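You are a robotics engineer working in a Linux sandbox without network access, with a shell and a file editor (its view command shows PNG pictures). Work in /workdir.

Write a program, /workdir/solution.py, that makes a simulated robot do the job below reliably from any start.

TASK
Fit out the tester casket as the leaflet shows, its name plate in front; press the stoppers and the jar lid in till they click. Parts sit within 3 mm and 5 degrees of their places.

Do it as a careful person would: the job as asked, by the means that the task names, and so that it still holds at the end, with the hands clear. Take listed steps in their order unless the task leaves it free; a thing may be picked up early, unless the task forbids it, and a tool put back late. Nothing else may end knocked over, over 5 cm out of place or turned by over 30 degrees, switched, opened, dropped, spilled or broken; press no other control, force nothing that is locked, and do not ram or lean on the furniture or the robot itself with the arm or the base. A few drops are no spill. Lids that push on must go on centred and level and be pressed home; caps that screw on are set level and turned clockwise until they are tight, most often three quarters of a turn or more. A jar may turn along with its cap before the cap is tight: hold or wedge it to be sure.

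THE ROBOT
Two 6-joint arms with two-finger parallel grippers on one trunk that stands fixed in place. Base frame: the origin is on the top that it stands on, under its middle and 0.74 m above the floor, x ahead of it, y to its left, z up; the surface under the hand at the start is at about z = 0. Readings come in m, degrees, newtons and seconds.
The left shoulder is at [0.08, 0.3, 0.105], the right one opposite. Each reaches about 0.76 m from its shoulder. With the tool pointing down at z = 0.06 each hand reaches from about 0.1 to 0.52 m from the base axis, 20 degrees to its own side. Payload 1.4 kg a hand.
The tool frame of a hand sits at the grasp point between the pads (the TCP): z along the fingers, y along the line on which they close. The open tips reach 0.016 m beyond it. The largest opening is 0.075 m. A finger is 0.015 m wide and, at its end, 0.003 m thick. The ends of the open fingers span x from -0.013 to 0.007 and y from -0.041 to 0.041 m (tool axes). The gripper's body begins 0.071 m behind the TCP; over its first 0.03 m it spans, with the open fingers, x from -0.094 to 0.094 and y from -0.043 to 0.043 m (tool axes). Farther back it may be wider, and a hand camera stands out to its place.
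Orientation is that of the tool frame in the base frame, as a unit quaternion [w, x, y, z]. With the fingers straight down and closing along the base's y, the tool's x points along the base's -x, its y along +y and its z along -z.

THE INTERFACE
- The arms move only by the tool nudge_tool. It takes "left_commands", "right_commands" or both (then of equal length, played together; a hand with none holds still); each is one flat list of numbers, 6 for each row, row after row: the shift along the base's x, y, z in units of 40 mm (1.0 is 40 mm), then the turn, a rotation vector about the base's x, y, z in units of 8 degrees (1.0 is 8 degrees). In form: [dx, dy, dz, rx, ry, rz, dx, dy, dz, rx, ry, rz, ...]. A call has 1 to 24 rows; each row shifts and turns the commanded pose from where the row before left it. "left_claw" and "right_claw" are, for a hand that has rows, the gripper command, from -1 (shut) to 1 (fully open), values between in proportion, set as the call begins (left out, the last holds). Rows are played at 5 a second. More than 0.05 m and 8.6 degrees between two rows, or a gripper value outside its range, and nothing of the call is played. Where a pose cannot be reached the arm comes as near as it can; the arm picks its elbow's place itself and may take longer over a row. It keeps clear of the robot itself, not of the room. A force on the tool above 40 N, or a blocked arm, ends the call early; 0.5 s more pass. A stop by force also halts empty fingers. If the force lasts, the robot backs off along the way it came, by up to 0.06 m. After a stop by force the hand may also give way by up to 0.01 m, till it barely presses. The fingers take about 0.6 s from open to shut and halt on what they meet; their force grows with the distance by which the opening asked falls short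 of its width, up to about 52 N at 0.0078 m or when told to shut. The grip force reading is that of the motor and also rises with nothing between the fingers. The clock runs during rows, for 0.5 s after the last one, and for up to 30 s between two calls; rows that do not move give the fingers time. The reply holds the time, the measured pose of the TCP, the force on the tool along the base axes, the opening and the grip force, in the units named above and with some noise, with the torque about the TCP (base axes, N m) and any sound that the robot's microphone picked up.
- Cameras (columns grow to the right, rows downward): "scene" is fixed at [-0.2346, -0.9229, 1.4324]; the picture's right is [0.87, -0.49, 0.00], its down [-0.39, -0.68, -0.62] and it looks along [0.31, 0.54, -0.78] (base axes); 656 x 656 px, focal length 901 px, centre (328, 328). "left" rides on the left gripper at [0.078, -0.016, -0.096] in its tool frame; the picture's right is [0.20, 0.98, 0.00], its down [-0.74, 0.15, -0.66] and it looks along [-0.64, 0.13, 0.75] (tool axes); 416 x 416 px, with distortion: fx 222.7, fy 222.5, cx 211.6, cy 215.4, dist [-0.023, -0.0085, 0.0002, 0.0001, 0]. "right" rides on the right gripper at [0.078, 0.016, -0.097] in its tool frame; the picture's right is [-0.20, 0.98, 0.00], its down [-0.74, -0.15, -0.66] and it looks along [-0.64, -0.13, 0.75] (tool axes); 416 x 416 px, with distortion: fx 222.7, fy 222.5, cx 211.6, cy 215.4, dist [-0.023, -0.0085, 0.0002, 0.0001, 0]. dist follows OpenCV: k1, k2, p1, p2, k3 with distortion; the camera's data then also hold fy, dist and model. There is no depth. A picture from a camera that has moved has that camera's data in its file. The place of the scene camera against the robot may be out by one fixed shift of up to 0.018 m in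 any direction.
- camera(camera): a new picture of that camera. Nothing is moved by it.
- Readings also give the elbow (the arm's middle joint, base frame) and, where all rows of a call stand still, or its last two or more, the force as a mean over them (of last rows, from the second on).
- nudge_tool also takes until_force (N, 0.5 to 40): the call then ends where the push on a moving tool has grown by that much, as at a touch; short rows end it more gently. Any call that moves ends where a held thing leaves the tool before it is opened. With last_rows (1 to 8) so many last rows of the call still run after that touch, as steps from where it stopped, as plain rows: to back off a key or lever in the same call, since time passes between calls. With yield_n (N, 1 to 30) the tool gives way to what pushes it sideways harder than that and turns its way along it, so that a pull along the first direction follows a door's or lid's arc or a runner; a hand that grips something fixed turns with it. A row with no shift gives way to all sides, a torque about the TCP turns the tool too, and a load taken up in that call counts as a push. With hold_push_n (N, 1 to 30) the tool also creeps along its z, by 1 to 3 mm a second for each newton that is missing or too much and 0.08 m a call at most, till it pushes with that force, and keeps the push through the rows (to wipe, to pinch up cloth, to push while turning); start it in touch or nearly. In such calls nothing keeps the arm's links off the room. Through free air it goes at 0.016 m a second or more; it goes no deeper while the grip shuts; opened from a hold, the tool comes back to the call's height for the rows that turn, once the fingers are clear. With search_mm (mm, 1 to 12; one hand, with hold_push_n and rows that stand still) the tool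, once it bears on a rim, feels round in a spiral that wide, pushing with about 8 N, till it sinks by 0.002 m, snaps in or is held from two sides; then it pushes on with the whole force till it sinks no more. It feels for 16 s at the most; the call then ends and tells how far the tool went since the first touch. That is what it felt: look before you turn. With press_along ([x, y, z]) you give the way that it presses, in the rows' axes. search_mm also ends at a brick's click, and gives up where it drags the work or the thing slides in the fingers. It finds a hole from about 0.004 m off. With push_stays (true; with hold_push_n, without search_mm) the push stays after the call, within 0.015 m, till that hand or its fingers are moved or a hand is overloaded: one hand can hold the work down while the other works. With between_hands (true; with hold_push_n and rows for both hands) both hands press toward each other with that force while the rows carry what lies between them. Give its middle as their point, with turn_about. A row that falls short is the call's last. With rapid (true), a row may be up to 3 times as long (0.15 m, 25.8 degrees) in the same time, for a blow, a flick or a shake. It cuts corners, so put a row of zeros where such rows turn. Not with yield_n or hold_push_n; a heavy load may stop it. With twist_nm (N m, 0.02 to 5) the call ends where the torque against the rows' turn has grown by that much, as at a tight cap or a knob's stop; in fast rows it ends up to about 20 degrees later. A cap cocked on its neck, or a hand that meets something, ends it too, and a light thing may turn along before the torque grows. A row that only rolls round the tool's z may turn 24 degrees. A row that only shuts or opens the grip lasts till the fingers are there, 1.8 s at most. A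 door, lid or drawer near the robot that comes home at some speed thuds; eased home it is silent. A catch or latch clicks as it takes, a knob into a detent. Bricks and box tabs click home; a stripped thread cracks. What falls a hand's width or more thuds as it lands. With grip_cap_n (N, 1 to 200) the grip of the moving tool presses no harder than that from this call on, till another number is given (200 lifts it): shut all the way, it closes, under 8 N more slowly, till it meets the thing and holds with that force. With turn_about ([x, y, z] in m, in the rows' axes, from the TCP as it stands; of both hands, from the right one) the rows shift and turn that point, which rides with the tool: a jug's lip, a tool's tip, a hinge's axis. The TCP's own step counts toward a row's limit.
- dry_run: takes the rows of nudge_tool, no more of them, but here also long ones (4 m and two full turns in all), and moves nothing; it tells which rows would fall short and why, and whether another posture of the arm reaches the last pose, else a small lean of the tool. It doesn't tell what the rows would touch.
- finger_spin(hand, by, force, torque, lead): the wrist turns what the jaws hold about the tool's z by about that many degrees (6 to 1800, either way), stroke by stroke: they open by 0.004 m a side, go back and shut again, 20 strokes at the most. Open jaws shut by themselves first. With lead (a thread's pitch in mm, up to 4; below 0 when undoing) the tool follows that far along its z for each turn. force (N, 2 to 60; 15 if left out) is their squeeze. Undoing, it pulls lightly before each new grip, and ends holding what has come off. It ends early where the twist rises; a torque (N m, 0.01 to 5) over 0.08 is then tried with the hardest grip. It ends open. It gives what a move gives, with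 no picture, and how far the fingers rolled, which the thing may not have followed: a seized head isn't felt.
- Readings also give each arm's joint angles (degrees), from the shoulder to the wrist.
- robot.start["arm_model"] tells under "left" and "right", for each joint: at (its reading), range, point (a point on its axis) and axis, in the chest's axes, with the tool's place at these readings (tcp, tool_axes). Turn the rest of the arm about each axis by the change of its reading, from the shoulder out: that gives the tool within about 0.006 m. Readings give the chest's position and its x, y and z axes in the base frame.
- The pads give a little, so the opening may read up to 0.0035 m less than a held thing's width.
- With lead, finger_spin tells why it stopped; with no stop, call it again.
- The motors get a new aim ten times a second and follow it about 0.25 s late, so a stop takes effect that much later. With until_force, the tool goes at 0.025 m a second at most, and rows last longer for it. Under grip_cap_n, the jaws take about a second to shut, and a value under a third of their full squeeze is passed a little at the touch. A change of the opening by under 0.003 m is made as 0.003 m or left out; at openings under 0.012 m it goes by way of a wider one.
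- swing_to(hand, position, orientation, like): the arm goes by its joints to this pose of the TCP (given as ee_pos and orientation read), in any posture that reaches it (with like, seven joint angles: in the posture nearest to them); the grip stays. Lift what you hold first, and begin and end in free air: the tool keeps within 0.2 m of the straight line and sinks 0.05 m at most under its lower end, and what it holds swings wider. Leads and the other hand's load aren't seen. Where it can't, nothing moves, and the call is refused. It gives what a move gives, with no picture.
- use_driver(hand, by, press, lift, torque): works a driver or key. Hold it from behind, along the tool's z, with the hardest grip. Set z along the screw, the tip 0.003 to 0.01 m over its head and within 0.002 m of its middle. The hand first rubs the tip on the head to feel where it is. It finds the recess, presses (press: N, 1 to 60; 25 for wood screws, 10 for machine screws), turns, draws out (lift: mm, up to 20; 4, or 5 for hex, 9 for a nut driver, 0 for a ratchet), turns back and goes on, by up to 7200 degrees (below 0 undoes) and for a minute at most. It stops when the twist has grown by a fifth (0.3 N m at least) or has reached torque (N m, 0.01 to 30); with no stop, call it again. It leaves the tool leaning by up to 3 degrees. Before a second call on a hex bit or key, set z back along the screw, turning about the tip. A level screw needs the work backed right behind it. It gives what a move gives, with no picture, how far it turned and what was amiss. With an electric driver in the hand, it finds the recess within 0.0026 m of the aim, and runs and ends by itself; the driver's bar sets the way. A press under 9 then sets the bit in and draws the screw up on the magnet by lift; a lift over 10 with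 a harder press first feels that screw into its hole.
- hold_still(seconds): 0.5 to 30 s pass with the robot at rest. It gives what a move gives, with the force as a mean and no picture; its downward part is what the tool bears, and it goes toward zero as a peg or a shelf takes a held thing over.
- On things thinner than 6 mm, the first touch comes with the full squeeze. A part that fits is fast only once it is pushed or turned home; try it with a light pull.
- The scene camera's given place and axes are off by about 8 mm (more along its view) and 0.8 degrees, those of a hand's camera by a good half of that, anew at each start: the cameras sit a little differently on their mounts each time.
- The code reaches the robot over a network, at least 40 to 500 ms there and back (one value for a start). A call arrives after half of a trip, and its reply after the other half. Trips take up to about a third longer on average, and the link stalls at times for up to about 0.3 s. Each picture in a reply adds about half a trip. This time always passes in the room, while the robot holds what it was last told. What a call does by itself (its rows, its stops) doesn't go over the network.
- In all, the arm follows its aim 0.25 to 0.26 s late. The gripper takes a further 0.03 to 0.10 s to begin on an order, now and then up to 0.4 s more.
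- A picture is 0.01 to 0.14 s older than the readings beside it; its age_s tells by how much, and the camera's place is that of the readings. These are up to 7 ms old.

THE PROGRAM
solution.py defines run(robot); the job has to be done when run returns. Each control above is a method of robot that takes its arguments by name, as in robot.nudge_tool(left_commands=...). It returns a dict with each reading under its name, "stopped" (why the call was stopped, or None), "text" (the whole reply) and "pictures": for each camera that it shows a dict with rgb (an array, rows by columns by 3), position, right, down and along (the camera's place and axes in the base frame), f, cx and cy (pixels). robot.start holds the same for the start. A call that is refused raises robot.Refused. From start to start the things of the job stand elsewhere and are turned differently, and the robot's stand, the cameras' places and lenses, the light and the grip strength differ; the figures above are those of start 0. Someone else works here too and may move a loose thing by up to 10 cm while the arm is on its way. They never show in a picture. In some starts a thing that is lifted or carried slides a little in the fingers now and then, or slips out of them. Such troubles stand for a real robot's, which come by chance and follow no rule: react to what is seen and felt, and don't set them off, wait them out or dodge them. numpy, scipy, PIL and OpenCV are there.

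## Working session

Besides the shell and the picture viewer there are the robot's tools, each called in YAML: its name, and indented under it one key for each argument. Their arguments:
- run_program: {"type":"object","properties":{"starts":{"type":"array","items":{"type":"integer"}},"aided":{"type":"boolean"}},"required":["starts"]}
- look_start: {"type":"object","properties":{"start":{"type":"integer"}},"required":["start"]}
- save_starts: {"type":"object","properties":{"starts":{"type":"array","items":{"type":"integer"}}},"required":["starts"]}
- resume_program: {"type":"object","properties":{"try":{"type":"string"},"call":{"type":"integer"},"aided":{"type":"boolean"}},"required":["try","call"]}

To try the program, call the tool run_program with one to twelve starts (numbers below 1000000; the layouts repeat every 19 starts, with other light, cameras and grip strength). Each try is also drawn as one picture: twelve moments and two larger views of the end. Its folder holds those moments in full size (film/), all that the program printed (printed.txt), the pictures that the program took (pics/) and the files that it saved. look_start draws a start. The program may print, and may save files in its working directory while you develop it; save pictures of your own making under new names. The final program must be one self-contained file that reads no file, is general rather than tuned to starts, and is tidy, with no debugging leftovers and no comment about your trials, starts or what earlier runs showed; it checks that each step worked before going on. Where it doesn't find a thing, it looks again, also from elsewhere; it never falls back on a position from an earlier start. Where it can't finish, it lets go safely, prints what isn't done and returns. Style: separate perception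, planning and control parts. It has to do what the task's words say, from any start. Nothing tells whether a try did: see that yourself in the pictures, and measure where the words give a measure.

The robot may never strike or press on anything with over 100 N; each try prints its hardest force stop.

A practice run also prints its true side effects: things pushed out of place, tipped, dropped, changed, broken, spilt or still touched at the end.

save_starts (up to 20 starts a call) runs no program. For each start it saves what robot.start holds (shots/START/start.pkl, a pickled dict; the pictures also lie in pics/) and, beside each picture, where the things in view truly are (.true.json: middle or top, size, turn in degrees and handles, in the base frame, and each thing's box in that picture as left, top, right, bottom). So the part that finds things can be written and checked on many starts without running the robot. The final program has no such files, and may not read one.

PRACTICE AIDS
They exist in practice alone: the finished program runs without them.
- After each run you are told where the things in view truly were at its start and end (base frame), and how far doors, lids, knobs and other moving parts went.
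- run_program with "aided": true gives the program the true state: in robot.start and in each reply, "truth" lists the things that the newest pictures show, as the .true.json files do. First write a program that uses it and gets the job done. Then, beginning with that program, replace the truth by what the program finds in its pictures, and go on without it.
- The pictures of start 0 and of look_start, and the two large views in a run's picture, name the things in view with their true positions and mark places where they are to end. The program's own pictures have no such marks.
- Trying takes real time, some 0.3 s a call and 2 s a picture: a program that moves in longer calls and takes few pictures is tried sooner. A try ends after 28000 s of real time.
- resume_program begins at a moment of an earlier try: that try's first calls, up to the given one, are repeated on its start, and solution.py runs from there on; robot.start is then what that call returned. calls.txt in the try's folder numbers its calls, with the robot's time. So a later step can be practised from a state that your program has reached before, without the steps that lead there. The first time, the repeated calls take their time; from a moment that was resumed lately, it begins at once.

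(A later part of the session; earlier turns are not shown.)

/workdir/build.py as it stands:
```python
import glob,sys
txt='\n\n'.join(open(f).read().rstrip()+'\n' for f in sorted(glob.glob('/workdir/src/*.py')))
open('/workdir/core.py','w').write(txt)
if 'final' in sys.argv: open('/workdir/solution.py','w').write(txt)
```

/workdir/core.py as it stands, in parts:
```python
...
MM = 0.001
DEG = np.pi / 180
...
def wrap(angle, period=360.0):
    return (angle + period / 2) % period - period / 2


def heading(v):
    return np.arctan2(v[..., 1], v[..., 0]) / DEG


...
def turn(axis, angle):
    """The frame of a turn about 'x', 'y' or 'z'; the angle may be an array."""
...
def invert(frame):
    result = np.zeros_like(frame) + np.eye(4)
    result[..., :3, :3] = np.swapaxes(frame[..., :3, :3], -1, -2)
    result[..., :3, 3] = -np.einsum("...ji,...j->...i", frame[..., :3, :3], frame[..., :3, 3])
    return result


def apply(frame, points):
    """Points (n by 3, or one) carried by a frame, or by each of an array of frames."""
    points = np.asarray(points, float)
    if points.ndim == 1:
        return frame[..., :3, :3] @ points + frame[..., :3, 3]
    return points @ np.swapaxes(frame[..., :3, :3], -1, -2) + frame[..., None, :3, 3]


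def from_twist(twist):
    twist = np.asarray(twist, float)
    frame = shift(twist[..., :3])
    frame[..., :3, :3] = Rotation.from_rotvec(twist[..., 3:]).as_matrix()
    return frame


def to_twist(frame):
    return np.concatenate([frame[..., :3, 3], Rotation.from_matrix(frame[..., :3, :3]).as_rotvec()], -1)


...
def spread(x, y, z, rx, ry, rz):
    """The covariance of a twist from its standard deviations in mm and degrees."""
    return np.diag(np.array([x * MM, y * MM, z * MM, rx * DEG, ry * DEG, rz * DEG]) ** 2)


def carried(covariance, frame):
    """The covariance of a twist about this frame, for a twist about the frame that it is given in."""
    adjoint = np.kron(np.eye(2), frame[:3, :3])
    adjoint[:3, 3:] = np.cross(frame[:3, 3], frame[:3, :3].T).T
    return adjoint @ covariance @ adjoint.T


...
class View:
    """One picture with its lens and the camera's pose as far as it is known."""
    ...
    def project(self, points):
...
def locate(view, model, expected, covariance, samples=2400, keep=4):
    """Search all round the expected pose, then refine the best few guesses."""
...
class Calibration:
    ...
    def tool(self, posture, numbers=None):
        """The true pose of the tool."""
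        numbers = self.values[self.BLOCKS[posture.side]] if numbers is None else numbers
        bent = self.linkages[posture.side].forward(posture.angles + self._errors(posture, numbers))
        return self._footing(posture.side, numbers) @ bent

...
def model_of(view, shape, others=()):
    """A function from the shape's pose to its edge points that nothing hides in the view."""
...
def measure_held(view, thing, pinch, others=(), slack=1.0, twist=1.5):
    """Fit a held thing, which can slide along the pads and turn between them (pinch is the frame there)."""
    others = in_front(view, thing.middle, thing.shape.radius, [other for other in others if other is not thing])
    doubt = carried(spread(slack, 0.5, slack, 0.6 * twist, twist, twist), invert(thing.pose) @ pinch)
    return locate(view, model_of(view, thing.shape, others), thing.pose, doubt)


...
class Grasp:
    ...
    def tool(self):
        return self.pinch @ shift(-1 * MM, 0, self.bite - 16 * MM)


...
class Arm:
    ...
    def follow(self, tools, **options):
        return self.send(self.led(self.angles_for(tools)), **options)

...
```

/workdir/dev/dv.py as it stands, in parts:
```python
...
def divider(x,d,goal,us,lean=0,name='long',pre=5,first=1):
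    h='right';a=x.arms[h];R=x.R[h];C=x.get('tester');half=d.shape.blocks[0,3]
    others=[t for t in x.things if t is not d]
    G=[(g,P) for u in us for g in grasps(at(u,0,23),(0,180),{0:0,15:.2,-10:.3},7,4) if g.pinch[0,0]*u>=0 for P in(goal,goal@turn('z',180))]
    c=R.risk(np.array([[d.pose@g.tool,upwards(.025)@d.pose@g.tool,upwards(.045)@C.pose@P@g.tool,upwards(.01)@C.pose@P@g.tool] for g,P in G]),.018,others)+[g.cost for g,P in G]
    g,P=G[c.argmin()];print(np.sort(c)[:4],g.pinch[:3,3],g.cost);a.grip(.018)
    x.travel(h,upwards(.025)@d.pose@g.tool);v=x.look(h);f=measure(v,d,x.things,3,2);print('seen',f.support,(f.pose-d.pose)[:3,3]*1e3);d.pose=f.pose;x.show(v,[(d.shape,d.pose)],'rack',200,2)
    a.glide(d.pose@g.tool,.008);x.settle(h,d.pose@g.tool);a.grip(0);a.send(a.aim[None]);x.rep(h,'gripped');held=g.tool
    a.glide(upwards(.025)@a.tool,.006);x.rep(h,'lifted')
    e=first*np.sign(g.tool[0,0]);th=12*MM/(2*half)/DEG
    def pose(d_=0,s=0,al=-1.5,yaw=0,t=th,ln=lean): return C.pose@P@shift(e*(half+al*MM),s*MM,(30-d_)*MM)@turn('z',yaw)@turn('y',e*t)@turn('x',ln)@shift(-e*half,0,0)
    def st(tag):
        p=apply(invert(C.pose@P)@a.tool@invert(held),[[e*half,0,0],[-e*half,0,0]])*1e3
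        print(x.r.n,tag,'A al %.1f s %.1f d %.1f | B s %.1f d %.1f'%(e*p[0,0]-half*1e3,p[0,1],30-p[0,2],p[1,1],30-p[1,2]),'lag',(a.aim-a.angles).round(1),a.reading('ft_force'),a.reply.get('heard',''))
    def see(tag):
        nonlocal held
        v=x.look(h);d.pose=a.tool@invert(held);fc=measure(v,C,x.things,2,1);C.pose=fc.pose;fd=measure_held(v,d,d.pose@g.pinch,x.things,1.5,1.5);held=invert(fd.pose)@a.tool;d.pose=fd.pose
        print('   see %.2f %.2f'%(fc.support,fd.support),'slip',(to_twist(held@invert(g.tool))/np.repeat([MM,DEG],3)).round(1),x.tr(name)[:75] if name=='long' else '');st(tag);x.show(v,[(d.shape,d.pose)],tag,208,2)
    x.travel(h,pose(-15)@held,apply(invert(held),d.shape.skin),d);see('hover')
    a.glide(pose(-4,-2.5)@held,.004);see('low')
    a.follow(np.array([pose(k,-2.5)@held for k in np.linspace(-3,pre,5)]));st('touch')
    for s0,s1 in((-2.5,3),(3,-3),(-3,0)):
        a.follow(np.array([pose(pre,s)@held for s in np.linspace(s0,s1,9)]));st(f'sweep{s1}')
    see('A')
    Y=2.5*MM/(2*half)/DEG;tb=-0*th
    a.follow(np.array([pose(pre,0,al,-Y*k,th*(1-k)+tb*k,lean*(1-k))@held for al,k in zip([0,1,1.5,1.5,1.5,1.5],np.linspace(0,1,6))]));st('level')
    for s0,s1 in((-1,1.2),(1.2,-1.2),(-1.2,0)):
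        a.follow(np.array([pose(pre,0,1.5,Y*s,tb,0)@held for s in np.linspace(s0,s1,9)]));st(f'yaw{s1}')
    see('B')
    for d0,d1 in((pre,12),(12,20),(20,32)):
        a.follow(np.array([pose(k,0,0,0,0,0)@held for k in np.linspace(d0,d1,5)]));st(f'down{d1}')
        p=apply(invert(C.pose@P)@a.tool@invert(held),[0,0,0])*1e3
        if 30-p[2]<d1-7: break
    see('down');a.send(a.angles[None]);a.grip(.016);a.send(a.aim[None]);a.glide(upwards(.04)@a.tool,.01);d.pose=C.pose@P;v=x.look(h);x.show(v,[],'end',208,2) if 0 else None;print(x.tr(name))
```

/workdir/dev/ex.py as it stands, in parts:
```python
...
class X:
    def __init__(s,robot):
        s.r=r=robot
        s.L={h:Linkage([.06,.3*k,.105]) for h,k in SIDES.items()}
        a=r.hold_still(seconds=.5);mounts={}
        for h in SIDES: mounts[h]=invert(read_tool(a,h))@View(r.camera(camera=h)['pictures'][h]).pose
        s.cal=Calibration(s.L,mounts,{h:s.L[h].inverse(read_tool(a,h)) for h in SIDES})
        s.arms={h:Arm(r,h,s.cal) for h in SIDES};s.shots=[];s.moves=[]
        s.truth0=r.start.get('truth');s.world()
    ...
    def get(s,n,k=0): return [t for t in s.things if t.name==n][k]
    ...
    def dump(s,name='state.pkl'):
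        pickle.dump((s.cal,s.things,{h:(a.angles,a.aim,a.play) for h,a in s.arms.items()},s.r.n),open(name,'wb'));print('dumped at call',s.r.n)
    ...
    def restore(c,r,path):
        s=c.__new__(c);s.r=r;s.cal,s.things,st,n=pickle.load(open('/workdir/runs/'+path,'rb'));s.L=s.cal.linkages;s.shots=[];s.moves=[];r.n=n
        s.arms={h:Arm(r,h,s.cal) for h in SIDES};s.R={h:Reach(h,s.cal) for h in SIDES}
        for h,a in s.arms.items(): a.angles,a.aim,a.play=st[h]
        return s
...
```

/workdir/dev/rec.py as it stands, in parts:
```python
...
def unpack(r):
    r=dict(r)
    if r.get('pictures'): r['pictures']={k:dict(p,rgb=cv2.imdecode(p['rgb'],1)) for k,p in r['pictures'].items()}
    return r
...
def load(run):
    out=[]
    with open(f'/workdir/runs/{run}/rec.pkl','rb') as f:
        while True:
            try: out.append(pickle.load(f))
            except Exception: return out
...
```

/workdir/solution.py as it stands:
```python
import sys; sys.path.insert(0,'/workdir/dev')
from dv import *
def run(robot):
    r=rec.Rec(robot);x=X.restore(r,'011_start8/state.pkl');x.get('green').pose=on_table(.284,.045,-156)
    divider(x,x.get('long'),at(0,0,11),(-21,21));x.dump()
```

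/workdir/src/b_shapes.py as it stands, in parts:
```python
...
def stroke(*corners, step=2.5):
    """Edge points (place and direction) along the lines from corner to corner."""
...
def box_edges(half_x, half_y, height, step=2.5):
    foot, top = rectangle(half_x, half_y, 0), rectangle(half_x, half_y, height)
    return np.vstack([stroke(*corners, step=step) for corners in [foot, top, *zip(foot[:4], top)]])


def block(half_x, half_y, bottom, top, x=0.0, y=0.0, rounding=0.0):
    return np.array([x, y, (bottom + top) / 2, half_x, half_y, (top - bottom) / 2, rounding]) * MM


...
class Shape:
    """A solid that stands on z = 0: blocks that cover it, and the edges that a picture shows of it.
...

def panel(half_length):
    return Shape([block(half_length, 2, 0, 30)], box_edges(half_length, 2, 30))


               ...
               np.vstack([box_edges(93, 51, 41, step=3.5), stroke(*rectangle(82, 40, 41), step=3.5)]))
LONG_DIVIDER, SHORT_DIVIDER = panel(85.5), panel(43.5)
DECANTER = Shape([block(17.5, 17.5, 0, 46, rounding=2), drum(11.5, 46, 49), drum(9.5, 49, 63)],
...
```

View /workdir/v/a.png

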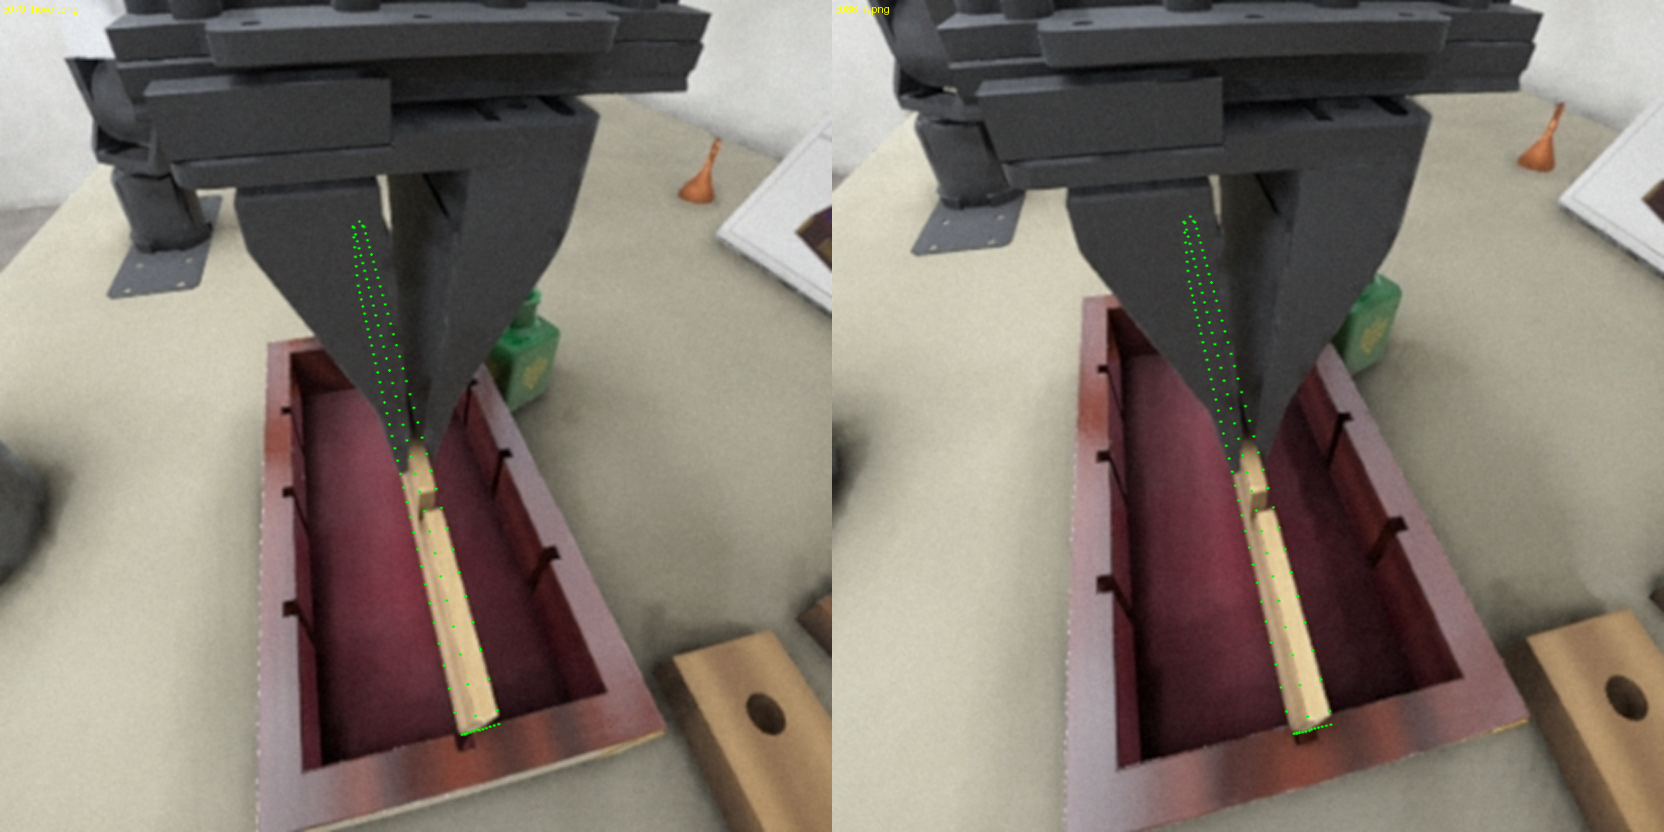

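```bash
cd /workdir; python3 - <<'E'
p='src/b_shapes.py';s=open(p).read()
s=s.replace('''def panel(half_length):
    return Shape([block(half_length, 2, 0, 30)], box_edges(half_length, 2, 30))
''','''def panel(half_length, slots=()):
    """A divider, with slots in its top edge."""
    stops = [-half_length] + [slot + side * 2.35 for slot in slots for side in (-1, 1)] + [half_length]
    lines = [stroke((-half_length, y, 0), (half_length, y, 0), step=4) for y in (-2, 2)]
    lines += [stroke((x, y, 0), (x, y, 30), step=6) for x in (-half_length, half_length) for y in (-2, 2)]
    lines += [stroke((x0, y, 30), (x1, y, 30)) for x0, x1 in zip(stops[::2], stops[1::2]) for y in (-2, 2)]
    lines += [stroke((x, -2.6, 30), (x, 2.6, 30), step=1) for x in stops]
    return Shape([block(half_length, 2, 0, 30)], np.vstack(lines))
''').replace("panel(85.5), panel(43.5)","panel(85.5, (-42, 0, 42)), panel(43.5)")
open(p,'w').write(s)
p='dev/dv.py';s=open(p).read()
s=s.replace("held=g.tool\n","held=g.tool@from_twist(to_twist(invert(d.pose@g.tool)@a.tool)*[1,0,1,0,1,0]);held0=held;print('held',to_twist(held@invert(g.tool))/np.repeat([MM,DEG],3))\n")
s=s.replace("d.pose=a.tool@invert(held);fc","d.pose=a.tool@invert(held0);fc").replace("fd=measure_held(v,d,d.pose@g.pinch,x.things,1.5,1.5)","fd=locate(v,model_of(v,d.shape,[C]),d.pose,carried(spread(1.5,.5,.7,.4,.3,.5),g.pinch))")
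i=s.index("    a.follow(np.array([pose(k,-2.5)");j=s.index("    see('down')")
s=s[:i]+'''    a.follow(np.array([pose(k,-2.5)@held for k in np.linspace(-3,pre,5)]));st('touch')
    for s0,s1 in((-2.5,4),(4,-4),(-4,0)):
        a.follow(np.array([pose(pre,s)@held for s in np.linspace(s0,s1,9)]));st(f'sweep{s1}')
    a.follow(np.array([pose(pre,0,al,0,th,0)@held for al in np.linspace(-1,3,4)]));st('along')
    see('A')
    Y=MM/(2*half)/DEG;tb=3*MM/(2*half)/DEG
    a.follow(np.array([pose(pre+(8-pre)*k,0,3,-3*Y*min(1,2*k),th*(1-k)+tb*k,0)@held for k in np.linspace(0,1,6)]));st('level')
    for s0,s1 in((-3,6),(6,-6),(-6,0)):
        a.follow(np.array([pose(8,0,3,Y*s,tb,0)@held for s in np.linspace(s0,s1,12)]));st(f'yaw{s1}')
    see('B')
    for d0,d1 in((8,14),(14,22),(22,33)):
        a.follow(np.array([pose(k,0,.5,0,0,0)@held for k in np.linspace(d0,d1,5)]));st(f'down{d1}')
        p=apply(invert(C.pose@P)@a.tool@invert(held),[0,0,0])*1e3
        if 30-p[2]<d1-7: break
'''+s[j:]
open(p,'w').write(s)
E
python3 build.py; sed -i "s/x.get('green')/x.get('long').shape=LONG_DIVIDER;x.get('green')/" solution.py
```

```text
(no output)
```

resume_program:
  try: "011_start8"
  call: 66
  aided: true

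```text
start 8: the program ran to its end; ended at 209 s after 35 calls; force stops 0; side effects: none; picture: runs/013_start8/film.png
truly, at the start (base frame, m): tester casket middle [0.417, 0.043, 0.021], turned 75.0 degrees; long divider middle [0.477, -0.18, 0.022], turned -78.0 degrees; short divider middle [0.419, -0.139, 0.022], turned -78.0 degrees; short divider middle [0.441, -0.241, 0.022], turned -78.0 degrees; short divider middle [0.383, -0.2, 0.022], turned -78.0 degrees; red decanter middle [0.189, 0.338, 0.032], turned -12.0 degrees; green decanter middle [0.274, 0.048, 0.032], turned -153.0 degrees; blue decanter middle [0.31, 0.277, 0.032], turned -143.0 degrees; purple decanter middle [0.269, 0.199, 0.032], turned 50.0 degrees; yellow decanter middle [0.208, 0.215, 0.032], turned -90.0 degrees; white decanter middle [0.38, 0.503, 0.032], turned -166.0 degrees; oudh jar middle [0.425, 0.312, 0.028], turned 38.0 degrees; copper funnel middle [0.585, 0.282, 0.028], turned 167.0 degrees; decanter stopper middle [0.19, -0.215, 0.009], turned 88.0 degrees; decanter stopper middle [0.247, -0.401, 0.009], turned -60.0 degrees; decanter stopper middle [0.214, 0.088, 0.009], turned -26.0 degrees
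truly, at the end (base frame, m): tester casket middle [0.211, -0.03, 0.021], turned -90.0 degrees; long divider middle [0.211, -0.029, 0.025], turned 90.0 degrees; short divider middle [0.419, -0.139, 0.022], turned -78.0 degrees; short divider middle [0.44, -0.241, 0.022], turned -78.0 degrees; short divider middle [0.383, -0.2, 0.022], turned -78.0 degrees; red decanter middle [0.189, 0.338, 0.032], turned -12.0 degrees; green decanter middle [0.284, 0.045, 0.032], turned -156.0 degrees; blue decanter middle [0.31, 0.277, 0.032], turned -143.0 degrees; purple decanter middle [0.269, 0.199, 0.032], turned 50.0 degrees; yellow decanter middle [0.208, 0.215, 0.032], turned -90.0 degrees; white decanter middle [0.38, 0.503, 0.032], turned -166.0 degrees; oudh jar middle [0.425, 0.312, 0.028], turned 38.0 degrees; copper funnel middle [0.585, 0.282, 0.028], turned 167.0 degrees; decanter stopper middle [0.247, -0.401, 0.009], turned -60.0 degrees; decanter stopper middle [0.214, 0.088, 0.009], turned -26.0 degrees; decanter stopper middle [0.239, -0.301, 0.009], turned 58.0 degrees
 3.1 55.8  
held [ 0.002  0.    -0.667  0.     0.013  0.   ]
76 lifted tool [ 472.6 -159.9   61.4] lag [-0.1 -0.7 -1.2  0.8 -0.1 -0.1] F [ 0.3 -0.7 -2.5] w 3.1 56.1  
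   see 0.88 0.81 slip [ 0.6  0.1 -1.3 -0.5 -0.  -0.2] [0.21, -0.032, 0.08] yaw 90.0 tilt 4 z [0.059, 0.101]
79 hover A al 0.6 s 0.4 d -15.9 | B s 0.4 d -29.1 lag [ 0.2 -0.7  0.7 -0.6  0.2  0.6] [3.2 2.6 1.1] 
   see 0.90 0.84 slip [ 0.6  0.1 -1.5 -0.5 -0.  -0.2] [0.211, -0.029, 0.066] yaw 90.0 tilt 4 z [0.046, 0.087]
81 low A al -1.7 s 0.2 d -3.2 | B s -0.5 d -14.8 lag [ 0.1  0.5  0.4 -0.4 -0.6  0. ] [ 1.4 -1.3  1.4] 
82 touch A al -0.4 s -0.9 d 6.0 | B s -0.7 d -4.4 lag [-0.1  0.3  0.6 -0.7 -0.5  0.4] [-0.1  0.1  2.5] 
83 sweep4 A al -1.1 s 0.5 d 5.6 | B s 1.2 d -5.2 lag [ 0.3 -1.   0.7 -0.2  0.4 -0.7] [3.6 3.6 1. ] 
84 sweep-4 A al -0.7 s -1.6 d 6.0 | B s -2.6 d -5.7 lag [-0.4  0.6 -0.9  0.4  0.1  0.8] [-3.2 -1.8 -0.7] 
85 sweep0 A al -0.4 s 0.3 d 6.0 | B s 0.5 d -4.5 lag [ 0.4 -1.1  0.7 -0.4 -0.4 -0.5] [ 3.4  3.2 -0.1] 
86 along A al 1.1 s -0.6 d 6.7 | B s -1.0 d -5.6 lag [-0.4 -1.   0.7 -0.   0.   0.6] [1.6 4.1 1.5] 
   see 0.83 0.90 slip [ 0.6  0.1 -1.4 -0.5 -0.  -0.2] [0.211, -0.031, 0.057] yaw 90.0 tilt 4 z [0.036, 0.078]
87 A A al 0.1 s -0.3 d 6.6 | B s -0.7 d -5.4 lag [-0.7 -1.   0.8  0.   0.2  0.8] [1.6 4.1 1.5] 
88 level A al 1.0 s -0.2 d 7.5 | B s -3.2 d 2.5 lag [ 0.3  1.  -0.6  0.8 -0.8 -0.4] [-1.3 -3.7 -0.5] 
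89 yaw6 A al -0.0 s 0.4 d 8.0 | B s 3.3 d 3.0 lag [ 0.5 -0.5  0.8  0.4 -0.1  1.6] [3.1 3.2 1.6] 
90 yaw-6 A al 2.1 s -0.4 d 9.1 | B s -2.8 d 6.3 lag [-0.7  0.3 -0.4  0.3 -0.9 -1.7] [-4.  -3.2 -1.4] 
91 yaw0 A al 0.7 s 0.2 d 10.4 | B s 0.4 d 6.0 lag [ 0.2 -0.7  0.3  0.3 -0.5  0.5] [3.3 3.9 1.4] 
   see 0.80 0.93 slip [ 0.7  0.1 -1.6 -0.4 -0.1 -0.2] [0.21, -0.03, 0.049] yaw 90.0 tilt 2 z [0.032, 0.067]
92 B A al 0.5 s 0.2 d 9.7 | B s -0.0 d 5.4 lag [-0.1 -0.7  0.4  0.3 -0.3  0.7] [3.3 3.9 1.4] 
93 down14 A al 0.9 s -0.1 d 15.8 | B s 0.1 d 16.5 lag [-0.   0.6  0.1  0.1  0.1 -0.2] [ 0.2 -0.5  1.4] 
94 down22 A al 0.1 s -0.1 d 23.4 | B s -0.2 d 23.4 lag [-0.3  0.6  0.3 -0.   0.7  0.5] [-1.3 -0.3  1.2] 
95 down33 A al 0.4 s -0.3 d 32.7 | B s -0.4 d 33.0 lag [-0.3  0.6  0.7 -0.5  0.7  0.4] [0.1 0.7 4.6] 
   see 0.81 0.98 slip [ 0.5  0.3 -1.3  0.  -0.1 -0.2] [0.21, -0.029, 0.025] yaw 90.0 tilt 1 z [0.01, 0.04]
96 down A al -0.5 s -0.6 d 32.2 | B s -0.3 d 31.7 lag [-0.5  0.7  0.8 -0.4  0.7  0.6] [0.1 0.7 4.6] 
[0.211, -0.029, 0.025] yaw 90.0 tilt 0 z [0.01, 0.04]
dumped at call 101
```

```bash
cd /workdir; head -3 runs/013_start8/calls.txt | cut -c1-200; tail -2 runs/013_start8/calls.txt | cut -c1-200
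cat > solution.py <<'E'
import sys; sys.path.insert(0,'/workdir/dev')
from dv import *
def run(robot):
    r=rec.Rec(robot);x=X.restore(r,'013_start8/state.pkl')
    for k,u in enumerate((42,0,-42)):
        d=x.get('short',k);d.shape=SHORT_DIVIDER
        divider(x,d,at(u,0,10.5)@turn('z',90),(-21,21),name='short')
    x.dump()
E
sed -i "s/x.show(v,\[(d.shape,d.pose)\],tag,208,2)/x.show(v,[(d.shape,d.pose)],tag,208,2) if tag=='hover' else 0/" dev/dv.py
```

```text
1 1.2 s hold_still
2 1.3 s camera
3 1.6 s camera
100 209.1 s nudge_tool
101 209.3 s camera
```

resume_program:
  try: "013_start8"
  call: 101
  aided: true

```text
start 8: the program ran to its end; ended at 386 s after 98 calls; force stops 0; side effects: none; picture: runs/014_start8/film.png
truly, at the start (base frame, m): tester casket middle [0.417, 0.043, 0.021], turned 75.0 degrees; long divider middle [0.477, -0.18, 0.022], turned -78.0 degrees; short divider middle [0.419, -0.139, 0.022], turned -78.0 degrees; short divider middle [0.441, -0.241, 0.022], turned -78.0 degrees; short divider middle [0.383, -0.2, 0.022], turned -78.0 degrees; red decanter middle [0.189, 0.338, 0.032], turned -12.0 degrees; green decanter middle [0.274, 0.048, 0.032], turned -153.0 degrees; blue decanter middle [0.31, 0.277, 0.032], turned -143.0 degrees; purple decanter middle [0.269, 0.199, 0.032], turned 50.0 degrees; yellow decanter middle [0.208, 0.215, 0.032], turned -90.0 degrees; white decanter middle [0.38, 0.503, 0.032], turned -166.0 degrees; oudh jar middle [0.425, 0.312, 0.028], turned 38.0 degrees; copper funnel middle [0.585, 0.282, 0.028], turned 167.0 degrees; decanter stopper middle [0.19, -0.215, 0.009], turned 88.0 degrees; decanter stopper middle [0.247, -0.401, 0.009], turned -60.0 degrees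; decanter stopper middle [0.214, 0.088, 0.009], turned -26.0 degrees
truly, at the end (base frame, m): tester casket middle [0.21, -0.03, 0.021], turned -90.0 degrees; long divider middle [0.21, -0.029, 0.025], turned 90.0 degrees; short divider middle [0.21, -0.084, 0.043], turned 180.0 degrees; short divider middle [0.21, -0.029, 0.025], turned 0.0 degrees; short divider middle [0.207, 0.017, 0.055], turned 180.0 degrees; red decanter middle [0.189, 0.338, 0.032], turned -12.0 degrees; green decanter middle [0.284, 0.045, 0.032], turned -156.0 degrees; blue decanter middle [0.31, 0.277, 0.032], turned -143.0 degrees; purple decanter middle [0.269, 0.199, 0.032], turned 50.0 degrees; yellow decanter middle [0.208, 0.215, 0.032], turned -90.0 degrees; white decanter middle [0.38, 0.503, 0.032], turned -166.0 degrees; oudh jar middle [0.425, 0.312, 0.028], turned 38.0 degrees; copper funnel middle [0.585, 0.282, 0.028], turned 167.0 degrees; decanter stopper middle [0.19, -0.215, 0.009], turned 88.0 degrees; decanter stopper middle [0.247, -0.401, 0.009], turned -60.0 degrees; decanter stopper middle [0.214, 0.088, 0.009], turned -26.0 degrees
0.0 tilt 90 z [0.041, 0.045] [0.21, -0.029, 0.025] yaw 0.0 tilt 0 z [0.01, 0.04] [0.38, -0.2, 0.022] yaw -78.0 tilt 0 z [0.007, 0.037]
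[0.705 0.705 0.958 0.958] [0.021 0.    0.023] 0
seen 0.8705882352941177 [-2.361 -0.087  0.626]
176 gripped tool [ 384.6 -219.    40.5] lag [-0.3 -0.6 -0.5  0.3 -0.4  0.5] F [ 1.7  0.7 -1.1] w 3.1 56.1  
held [-0.768  0.     0.917  0.     0.047  0.   ]
177 lifted tool [ 384.1 -219.1   64.2] lag [-0.1 -0.8 -0.7  0.5 -0.4  0.4] F [-0.8 -0.5 -2.5] w 3.1 56.8  
   see 0.80 0.93 slip [-0.4 -0.1  0.7  0.2  0.1 -0.1] 
179 hover A al -2.8 s -1.0 d -14.2 | B s -0.7 d -25.5 lag [ 0.3  0.3 -0.4 -0.4 -0.6 -0.3] [-2.5 -5.5 -2.7] 
   see 0.81 0.93 slip [-0.4  0.   0.7  0.3  0.1 -0.2] 
181 low A al 0.4 s -1.8 d -2.4 | B s -1.9 d -13.8 lag [ 0.3  0.4  0.5 -0.5 -0.8 -0.4] [0.  0.2 1.8] 
182 touch A al -0.6 s -2.9 d 0.9 | B s -2.8 d -10.9 lag [-0.2  0.9  1.3 -1.3 -0.6  0.1] [1.3 2.7 7. ] 
183 sweep4 A al -2.8 s -1.5 d 0.4 | B s -0.6 d -12.1 lag [-0.7 -0.2  1.1 -0.  -0.6  0.9] [0.6 4.6 4. ] 
184 sweep-4 A al -0.4 s -3.0 d 0.6 | B s -3.2 d -11.0 lag [ 0.3  0.7  0.2 -0.8 -0.6 -0.5] [-1.6 -4.5  0.7] 
185 sweep0 A al -0.9 s -2.8 d 0.4 | B s -2.7 d -11.8 lag [-0.4 -0.2  1.1 -0.6 -0.7  0.5] [2.  4.5 4. ] 
186 along A al 1.2 s -3.5 d 0.4 | B s -2.8 d -12.6 lag [ 0.5  0.2  0.7  0.  -0.3 -0.2] [3.7 3.7 4.6] 
   see 0.80 0.93 slip [-0.4 -0.   0.7  0.2  0.1 -0.2] 
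187 A A al -0.8 s -2.8 d -0.2 | B s -1.7 d -13.2 lag [ 0.5 -0.   1.  -0.2 -0.2 -0.2] [3.7 3.7 4.6] 
188 level A al -0.2 s -2.8 d 0.2 | B s 0.6 d -3.8 lag [-0.1  1.4  0.4 -0.1  0.7  0.5] [-0.2 -4.   1.8] 
189 yaw6 A al 2.2 s -3.1 d 0.2 | B s -8.6 d -3.3 lag [ 0.5  1.2  0.5 -0.4  0.3  0.8] [-0.5 -3.6  2.6] 
190 yaw-6 A al 1.0 s -3.7 d 0.2 | B s 2.5 d -3.9 lag [-0.3  0.5  1.1 -0.3 -0.3 -0.3] [1.4 3.3 6. ] 
191 yaw0 A al 1.8 s -3.5 d 0.4 | B s -2.9 d -3.0 lag [ 0.4  1.4  0.2  0.  -0.1  0.8] [-1.2 -4.   3.2] 
   see 0.75 0.93 slip [-0.4  0.   0.6  0.2  0.1 -0.3] 
192 B A al 2.3 s -4.2 d -0.1 | B s -3.8 d -3.4 lag [ 0.4  1.4  0.3 -0.1 -0.   0.7] [-1.2 -4.   3.2] 
193 down14 A al 1.9 s -4.2 d 0.7 | B s -3.9 d 0.7 lag [-0.2  2.1  1.8 -1.5 -0.4  0.6] [ 0.  -0.8  8.8] 
   see 0.76 1.00 slip [-0.4  0.   0.6  0.2  0.1 -0.2] 
194 down A al 2.4 s -4.5 d 0.2 | B s -4.3 d 0.3 lag [-0.3  2.   1.9 -1.6 -0.4  0.6] [ 0.  -0.8  8.8] 
[0.21, -0.084, 0.043] yaw 180.0 tilt 90 z [0.041, 0.045] [0.21, -0.029, 0.025] yaw 0.0 tilt 0 z [0.01, 0.04] [0.207, 0.017, 0.055] yaw 180.0 tilt 1 z [0.039, 0.071]
dumped at call 199
```

```bash
cd /workdir; cut -c1-135 runs/014_start8/printed.txt | grep -v "^held\|gripped\|lifted" | head -42
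```

```text
[0.694 0.711 1.06  1.121] [0.021 0.    0.023] 0
seen 0.8295454545454546 [ 0.89  -0.448  0.118]
   see 0.84 0.92 slip [ 0.4  0.  -2.6  0.3 -0.1 -0.2] 
113 hover A al -1.3 s -0.2 d -13.2 | B s 0.1 d -25.3 lag [ 0.  -1.   0.6 -0.5 -0.3 -0.1] [3.4 2.6 1.3] 
   see 0.89 0.92 slip [ 0.3 -0.  -2.6  0.2 -0.1 -0.2] 
115 low A al -0.3 s -1.9 d -1.6 | B s -2.1 d -13.1 lag [-0.   0.1  0.5 -0.4  0.5  0.4] [0.7 0.  1.5] 
116 touch A al -0.0 s -2.2 d 0.7 | B s -2.5 d -11.0 lag [-0.3  0.9  1.4 -1.6  0.3  0.2] [1.2 1.3 8.1] 
117 sweep4 A al -1.4 s -0.8 d 0.5 | B s -0.3 d -11.6 lag [-0.6  0.   1.1 -0.3 -0.9  0.7] [0.9 3.6 5.5] 
118 sweep-4 A al -0.2 s -2.2 d 0.4 | B s -2.3 d -11.3 lag [ 0.3  1.   0.  -0.9 -0.5 -0.4] [-1.5 -4.5  2.2] 
119 sweep0 A al -1.0 s -1.6 d 0.6 | B s -1.5 d -11.6 lag [-0.4  0.1  1.  -0.7 -0.7  0.4] [0.7 3.8 6. ] 
120 along A al 1.2 s -2.4 d 0.4 | B s -2.3 d -12.6 lag [ 0.5  0.1  1.1  0.  -0.3 -0.5] [3.7 2.  5.4] 
   see 0.91 0.92 slip [ 0.3 -0.  -2.6  0.2 -0.1 -0.2] 
121 A A al -0.2 s -2.5 d -0.1 | B s -1.9 d -13.2 lag [ 0.4  0.1  1.3 -0.2 -0.2 -0.3] [3.7 2.  5.4] 
122 level A al 0.4 s -3.0 d 0.5 | B s 0.0 d -3.7 lag [-0.3  1.5  0.5 -0.2  0.6  0.4] [-1.1 -2.6  5.6] 
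123 yaw6 A al 0.8 s -3.4 d 0.5 | B s -9.5 d -3.6 lag [ 0.5  1.4  0.5 -1.1  0.4  0.3] [-0.7 -4.8  5.3] 
124 yaw-6 A al 1.0 s -3.1 d 0.5 | B s 3.2 d -3.7 lag [-0.2  0.6  1.3 -0.1 -0.5 -0.3] [1.2 3.  6.6] 
125 yaw0 A al 1.2 s -3.5 d 0.4 | B s -3.2 d -3.5 lag [ 0.5  1.4  0.5 -1.2 -0.3  0.6] [ 1.1 -2.9  5.8] 
   see 0.82 0.88 slip [ 0.2 -0.1 -2.6  0.2 -0.  -0.1] 
126 B A al 0.7 s -2.8 d 0.0 | B s -2.7 d -3.8 lag [ 0.4  1.4  0.5 -1.2 -0.2  0.6] [ 1.1 -2.9  5.8] 
127 down14 A al 1.5 s -3.3 d 0.5 | B s -3.4 d 0.4 lag [-0.   2.3  2.1 -2.1 -0.5  0.2] [ 0.5 -1.4 13.3] 
   see 0.80 0.84 slip [ 0.3 -0.1 -2.7  0.2 -0.  -0.2] 
128 down A al 1.0 s -3.1 d -0.1 | B s -2.9 d -0.3 lag [-0.1  2.3  2.1 -2.2 -0.4  0.2] [ 0.5 -1.4 13.3] 
[0.21, -0.076, 0.053] yaw 180.0 tilt 24 z [0.037, 0.069] [0.44, -0.241, 0.022] yaw -78.0 tilt 0 z [0.007, 0.037] [0.382, -0.2, 0.022] y
[0.691 0.691 1.068 1.086] [-0.021  0.     0.023] 0
seen 1.0 [-1.047  0.285  0.41 ]
   see 0.82 0.88 slip [-0.5  0.1 -0.8 -0.2 -0.2 -0.2] 
145 hover A al 0.8 s -1.9 d -12.4 | B s -1.4 d -24.0 lag [ 0.2 -0.5  0.1 -0.4 -0.5  0.5] [2.5 3.7 0.6] 
   see 0.86 0.88 slip [-0.5 -0.  -0.8 -0.4 -0.2 -0.2] 
147 low A al -0.3 s -3.1 d -3.7 | B s -2.3 d -15.9 lag [-0.5  0.1  0.4 -0.4 -0.2  0.3] [0.7 1.2 0.5] 
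148 touch A al -0.3 s -1.8 d 0.8 | B s -2.4 d -10.8 lag [-0.3  0.8  1.5 -1.5  0.1  0.1] [1.  1.8 7.7] 
149 sweep4 A al -0.0 s 1.0 d 6.6 | B s 1.1 d -5.6 lag [ 0.   0.8 -1.1  0.2  0.1 -0.1] [-1.  -3.9 -1.2] 
150 sweep-4 A al -1.4 s -0.4 d 6.1 | B s -0.8 d -5.5 lag [-0.5 -0.9  0.5  0.3 -0.1  0.7] [1.  4.8 1.6] 
151 sweep0 A al 0.6 s 0.7 d 6.7 | B s 0.5 d -5.2 lag [-0.1  0.6 -1.1  0.8 -0.5  0.1] [-0.9 -3.2 -1.5] 
152 along A al 1.3 s 0.4 d 6.5 | B s -0.3 d -6.4 lag [ 0.1 -0.8  0.5  0.7  0.2  0.2] [3.1 3.2 1. ] 
   see 0.82 1.00 slip [-0.5 -0.1 -0.8 -0.3 -0.2 -0.3] 
153 A A al -0.7 s -0.4 d 6.6 | B s -1.1 d -6.2 lag [ 0.1 -0.9  0.7  0.6  0.3  0. ] [3.1 3.2 1. ] 
154 level A al -0.6 s -0.1 d 5.8 | B s -3.5 d 0.9 lag [-0.6  1.4 -0.7  0.7  1.5  0.8] [-2.6 -3.4  0.9] 
155 yaw6 A al 1.6 s -0.1 d 5.4 | B s 2.7 d 1.5 lag [ 0.4  1.  -0.3 -0.3  1.3  2.7] [-1.7 -5.5  1.4] 
156 yaw-6 A al -1.4 s 0.2 d 9.1 | B s -2.0 d 4.5 lag [-0.7 -0.7  0.7  0.5  0.6 -3.1] [2.9 5.1 1.4] 
157 yaw0 A al 0.6 s 0.1 d 9.3 | B s -0.4 d 5.3 lag [ 0.3  0.6 -0.7  0.7  1.2  0.8] [-1.  -3.7 -0.4] 
   see 0.77 1.00 slip [-0.5 -0.  -0.9 -0.3 -0.2 -0.2] 
158 B A al -0.2 s 0.1 d 8.8 | B s 0.0 d 4.5 lag [ 0.3  0.5 -0.5  0.5  1.2  0.7] [-1.  -3.7 -0.4] 
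```

```bash
cd /workdir
cd dev; cat > b4.py <<'E'
from ex import *
log=rec.load('011_start8')+rec.load('014_start8');ims=[]
for n,kw,r in log:
    if n!='camera' or not r.get('truth'): continue
    r=rec.unpack(r);p=list(r['pictures'].values())[0];v=View(p)
    for t in r['truth']:
        if t['name'].endswith('decanter') and 'box' in t:
            b=t['box'];w=max(b[2]-b[0],b[3]-b[1])
            if w>50 and min(b)>3 and b[2]<412 and b[3]<340:
                c=(b[0]+b[2])//2,(b[1]+b[3])//2;im=cv2.getRectSubPix(v.rgb,(w+10,w+10),c)[::-1,::-1,::-1]
                im=cv2.resize(im,(150,150),interpolation=cv2.INTER_CUBIC);a=wrap(heading(v.eye-t['centre'])-t['yaw']);cv2.putText(im,'%d'%a,(2,14),0,.5,(0,255,255));ims.append((a,im))
ims.sort(key=lambda z:z[0]);ims=[ims[int(i)][1] for i in np.linspace(0,len(ims)-1,24)]
cv2.imwrite('/workdir/v/a.png',np.vstack([np.hstack(ims[i:i+8]) for i in(0,8,16)]))
E
python3 b4.py
```

```text
Traceback (most recent call last):
  File "/workdir/dev/b4.py", line 12, in <module>
    ims.sort(key=lambda z:z[0]);ims=[ims[int(i)][1] for i in np.linspace(0,len(ims)-1,24)]
                                     ~~~^^^^^^^^
IndexError: list index out of range
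```

View /workdir/v/a.png

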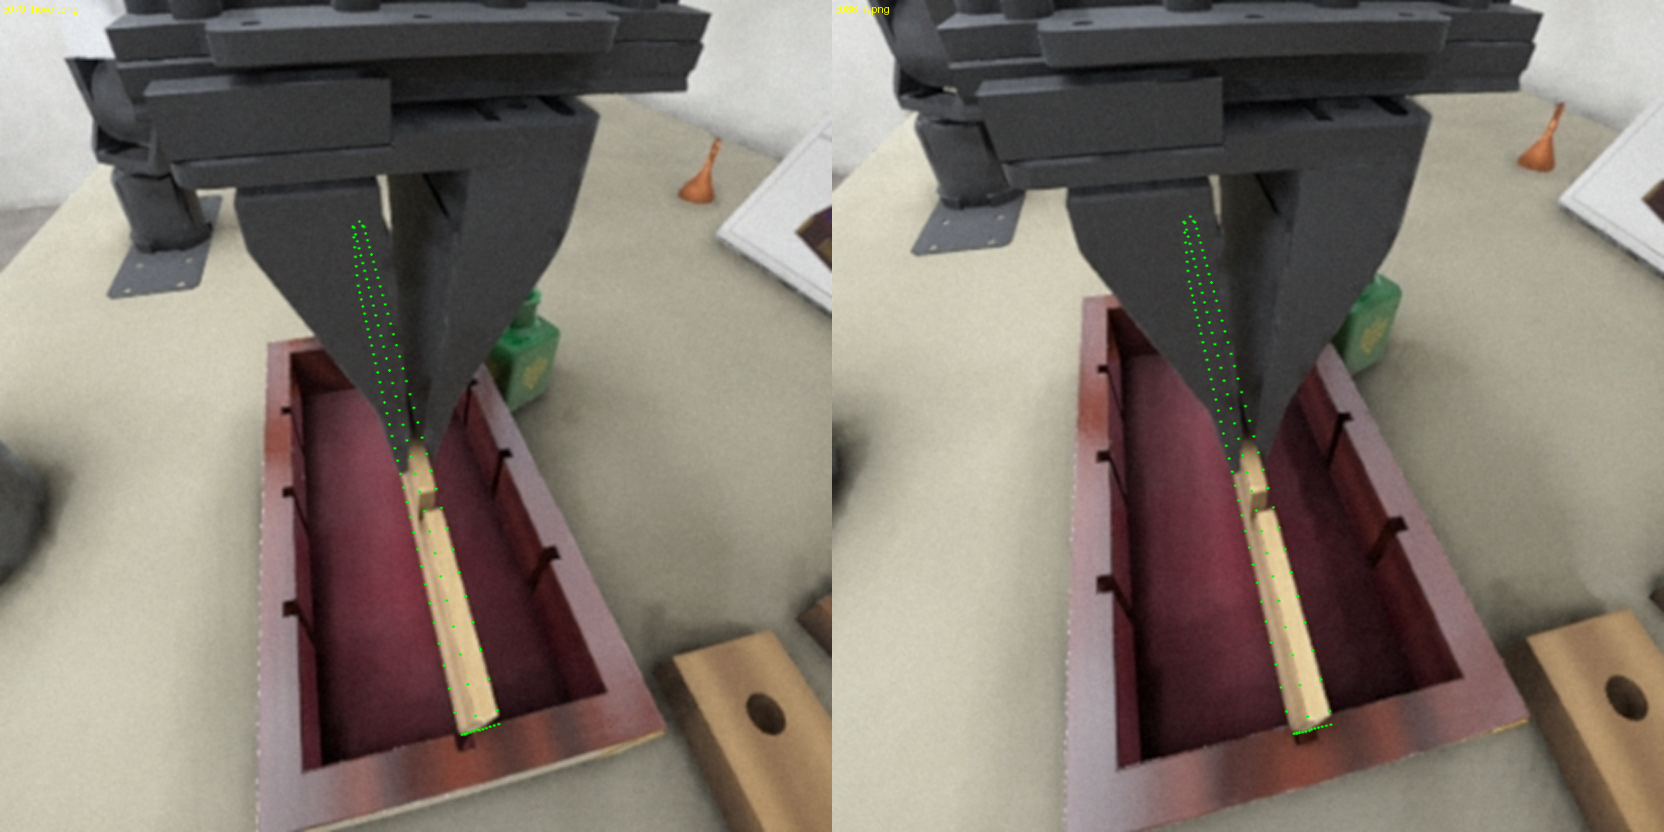

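```bash
cd /workdir/dev; rm ../v/a.png; cat > b4.py <<'E'
from ex import *
log=rec.load('011_start8')+rec.load('014_start8');ims=[]
for n,kw,r in log:
    if n!='camera' or not r.get('truth'): continue
    r=rec.unpack(r);p=list(r['pictures'].values())[0];v=View(p)
    for t in r['truth']:
        if t['name'].endswith('decanter'):
            c=v.project(np.array(t['centre']));d=np.linalg.norm(v.eye-t['centre']);w=int(222*.1/d)
            if d<.36 and c.min()>20 and c[0]<396 and c[1]<320 and abs(c[0]-211)+(300-c[1])>120:
                im=cv2.getRectSubPix(v.rgb,(w,w),tuple(c))[::-1,::-1,::-1]
                im=cv2.resize(im,(140,140),interpolation=cv2.INTER_CUBIC);a=wrap(heading(v.eye-t['centre'])-t['yaw']);cv2.putText(im,'%d'%a,(2,14),0,.5,(0,255,255));ims.append((a,im))
ims.sort(key=lambda z:z[0]);ims=[ims[int(i)][1] for i in np.linspace(0,len(ims)-1,24)]
cv2.imwrite('/workdir/v/a.png',np.vstack([np.hstack(ims[i:i+8]) for i in(0,8,16)]))
E
python3 b4.py
```

```text
(no output)
```

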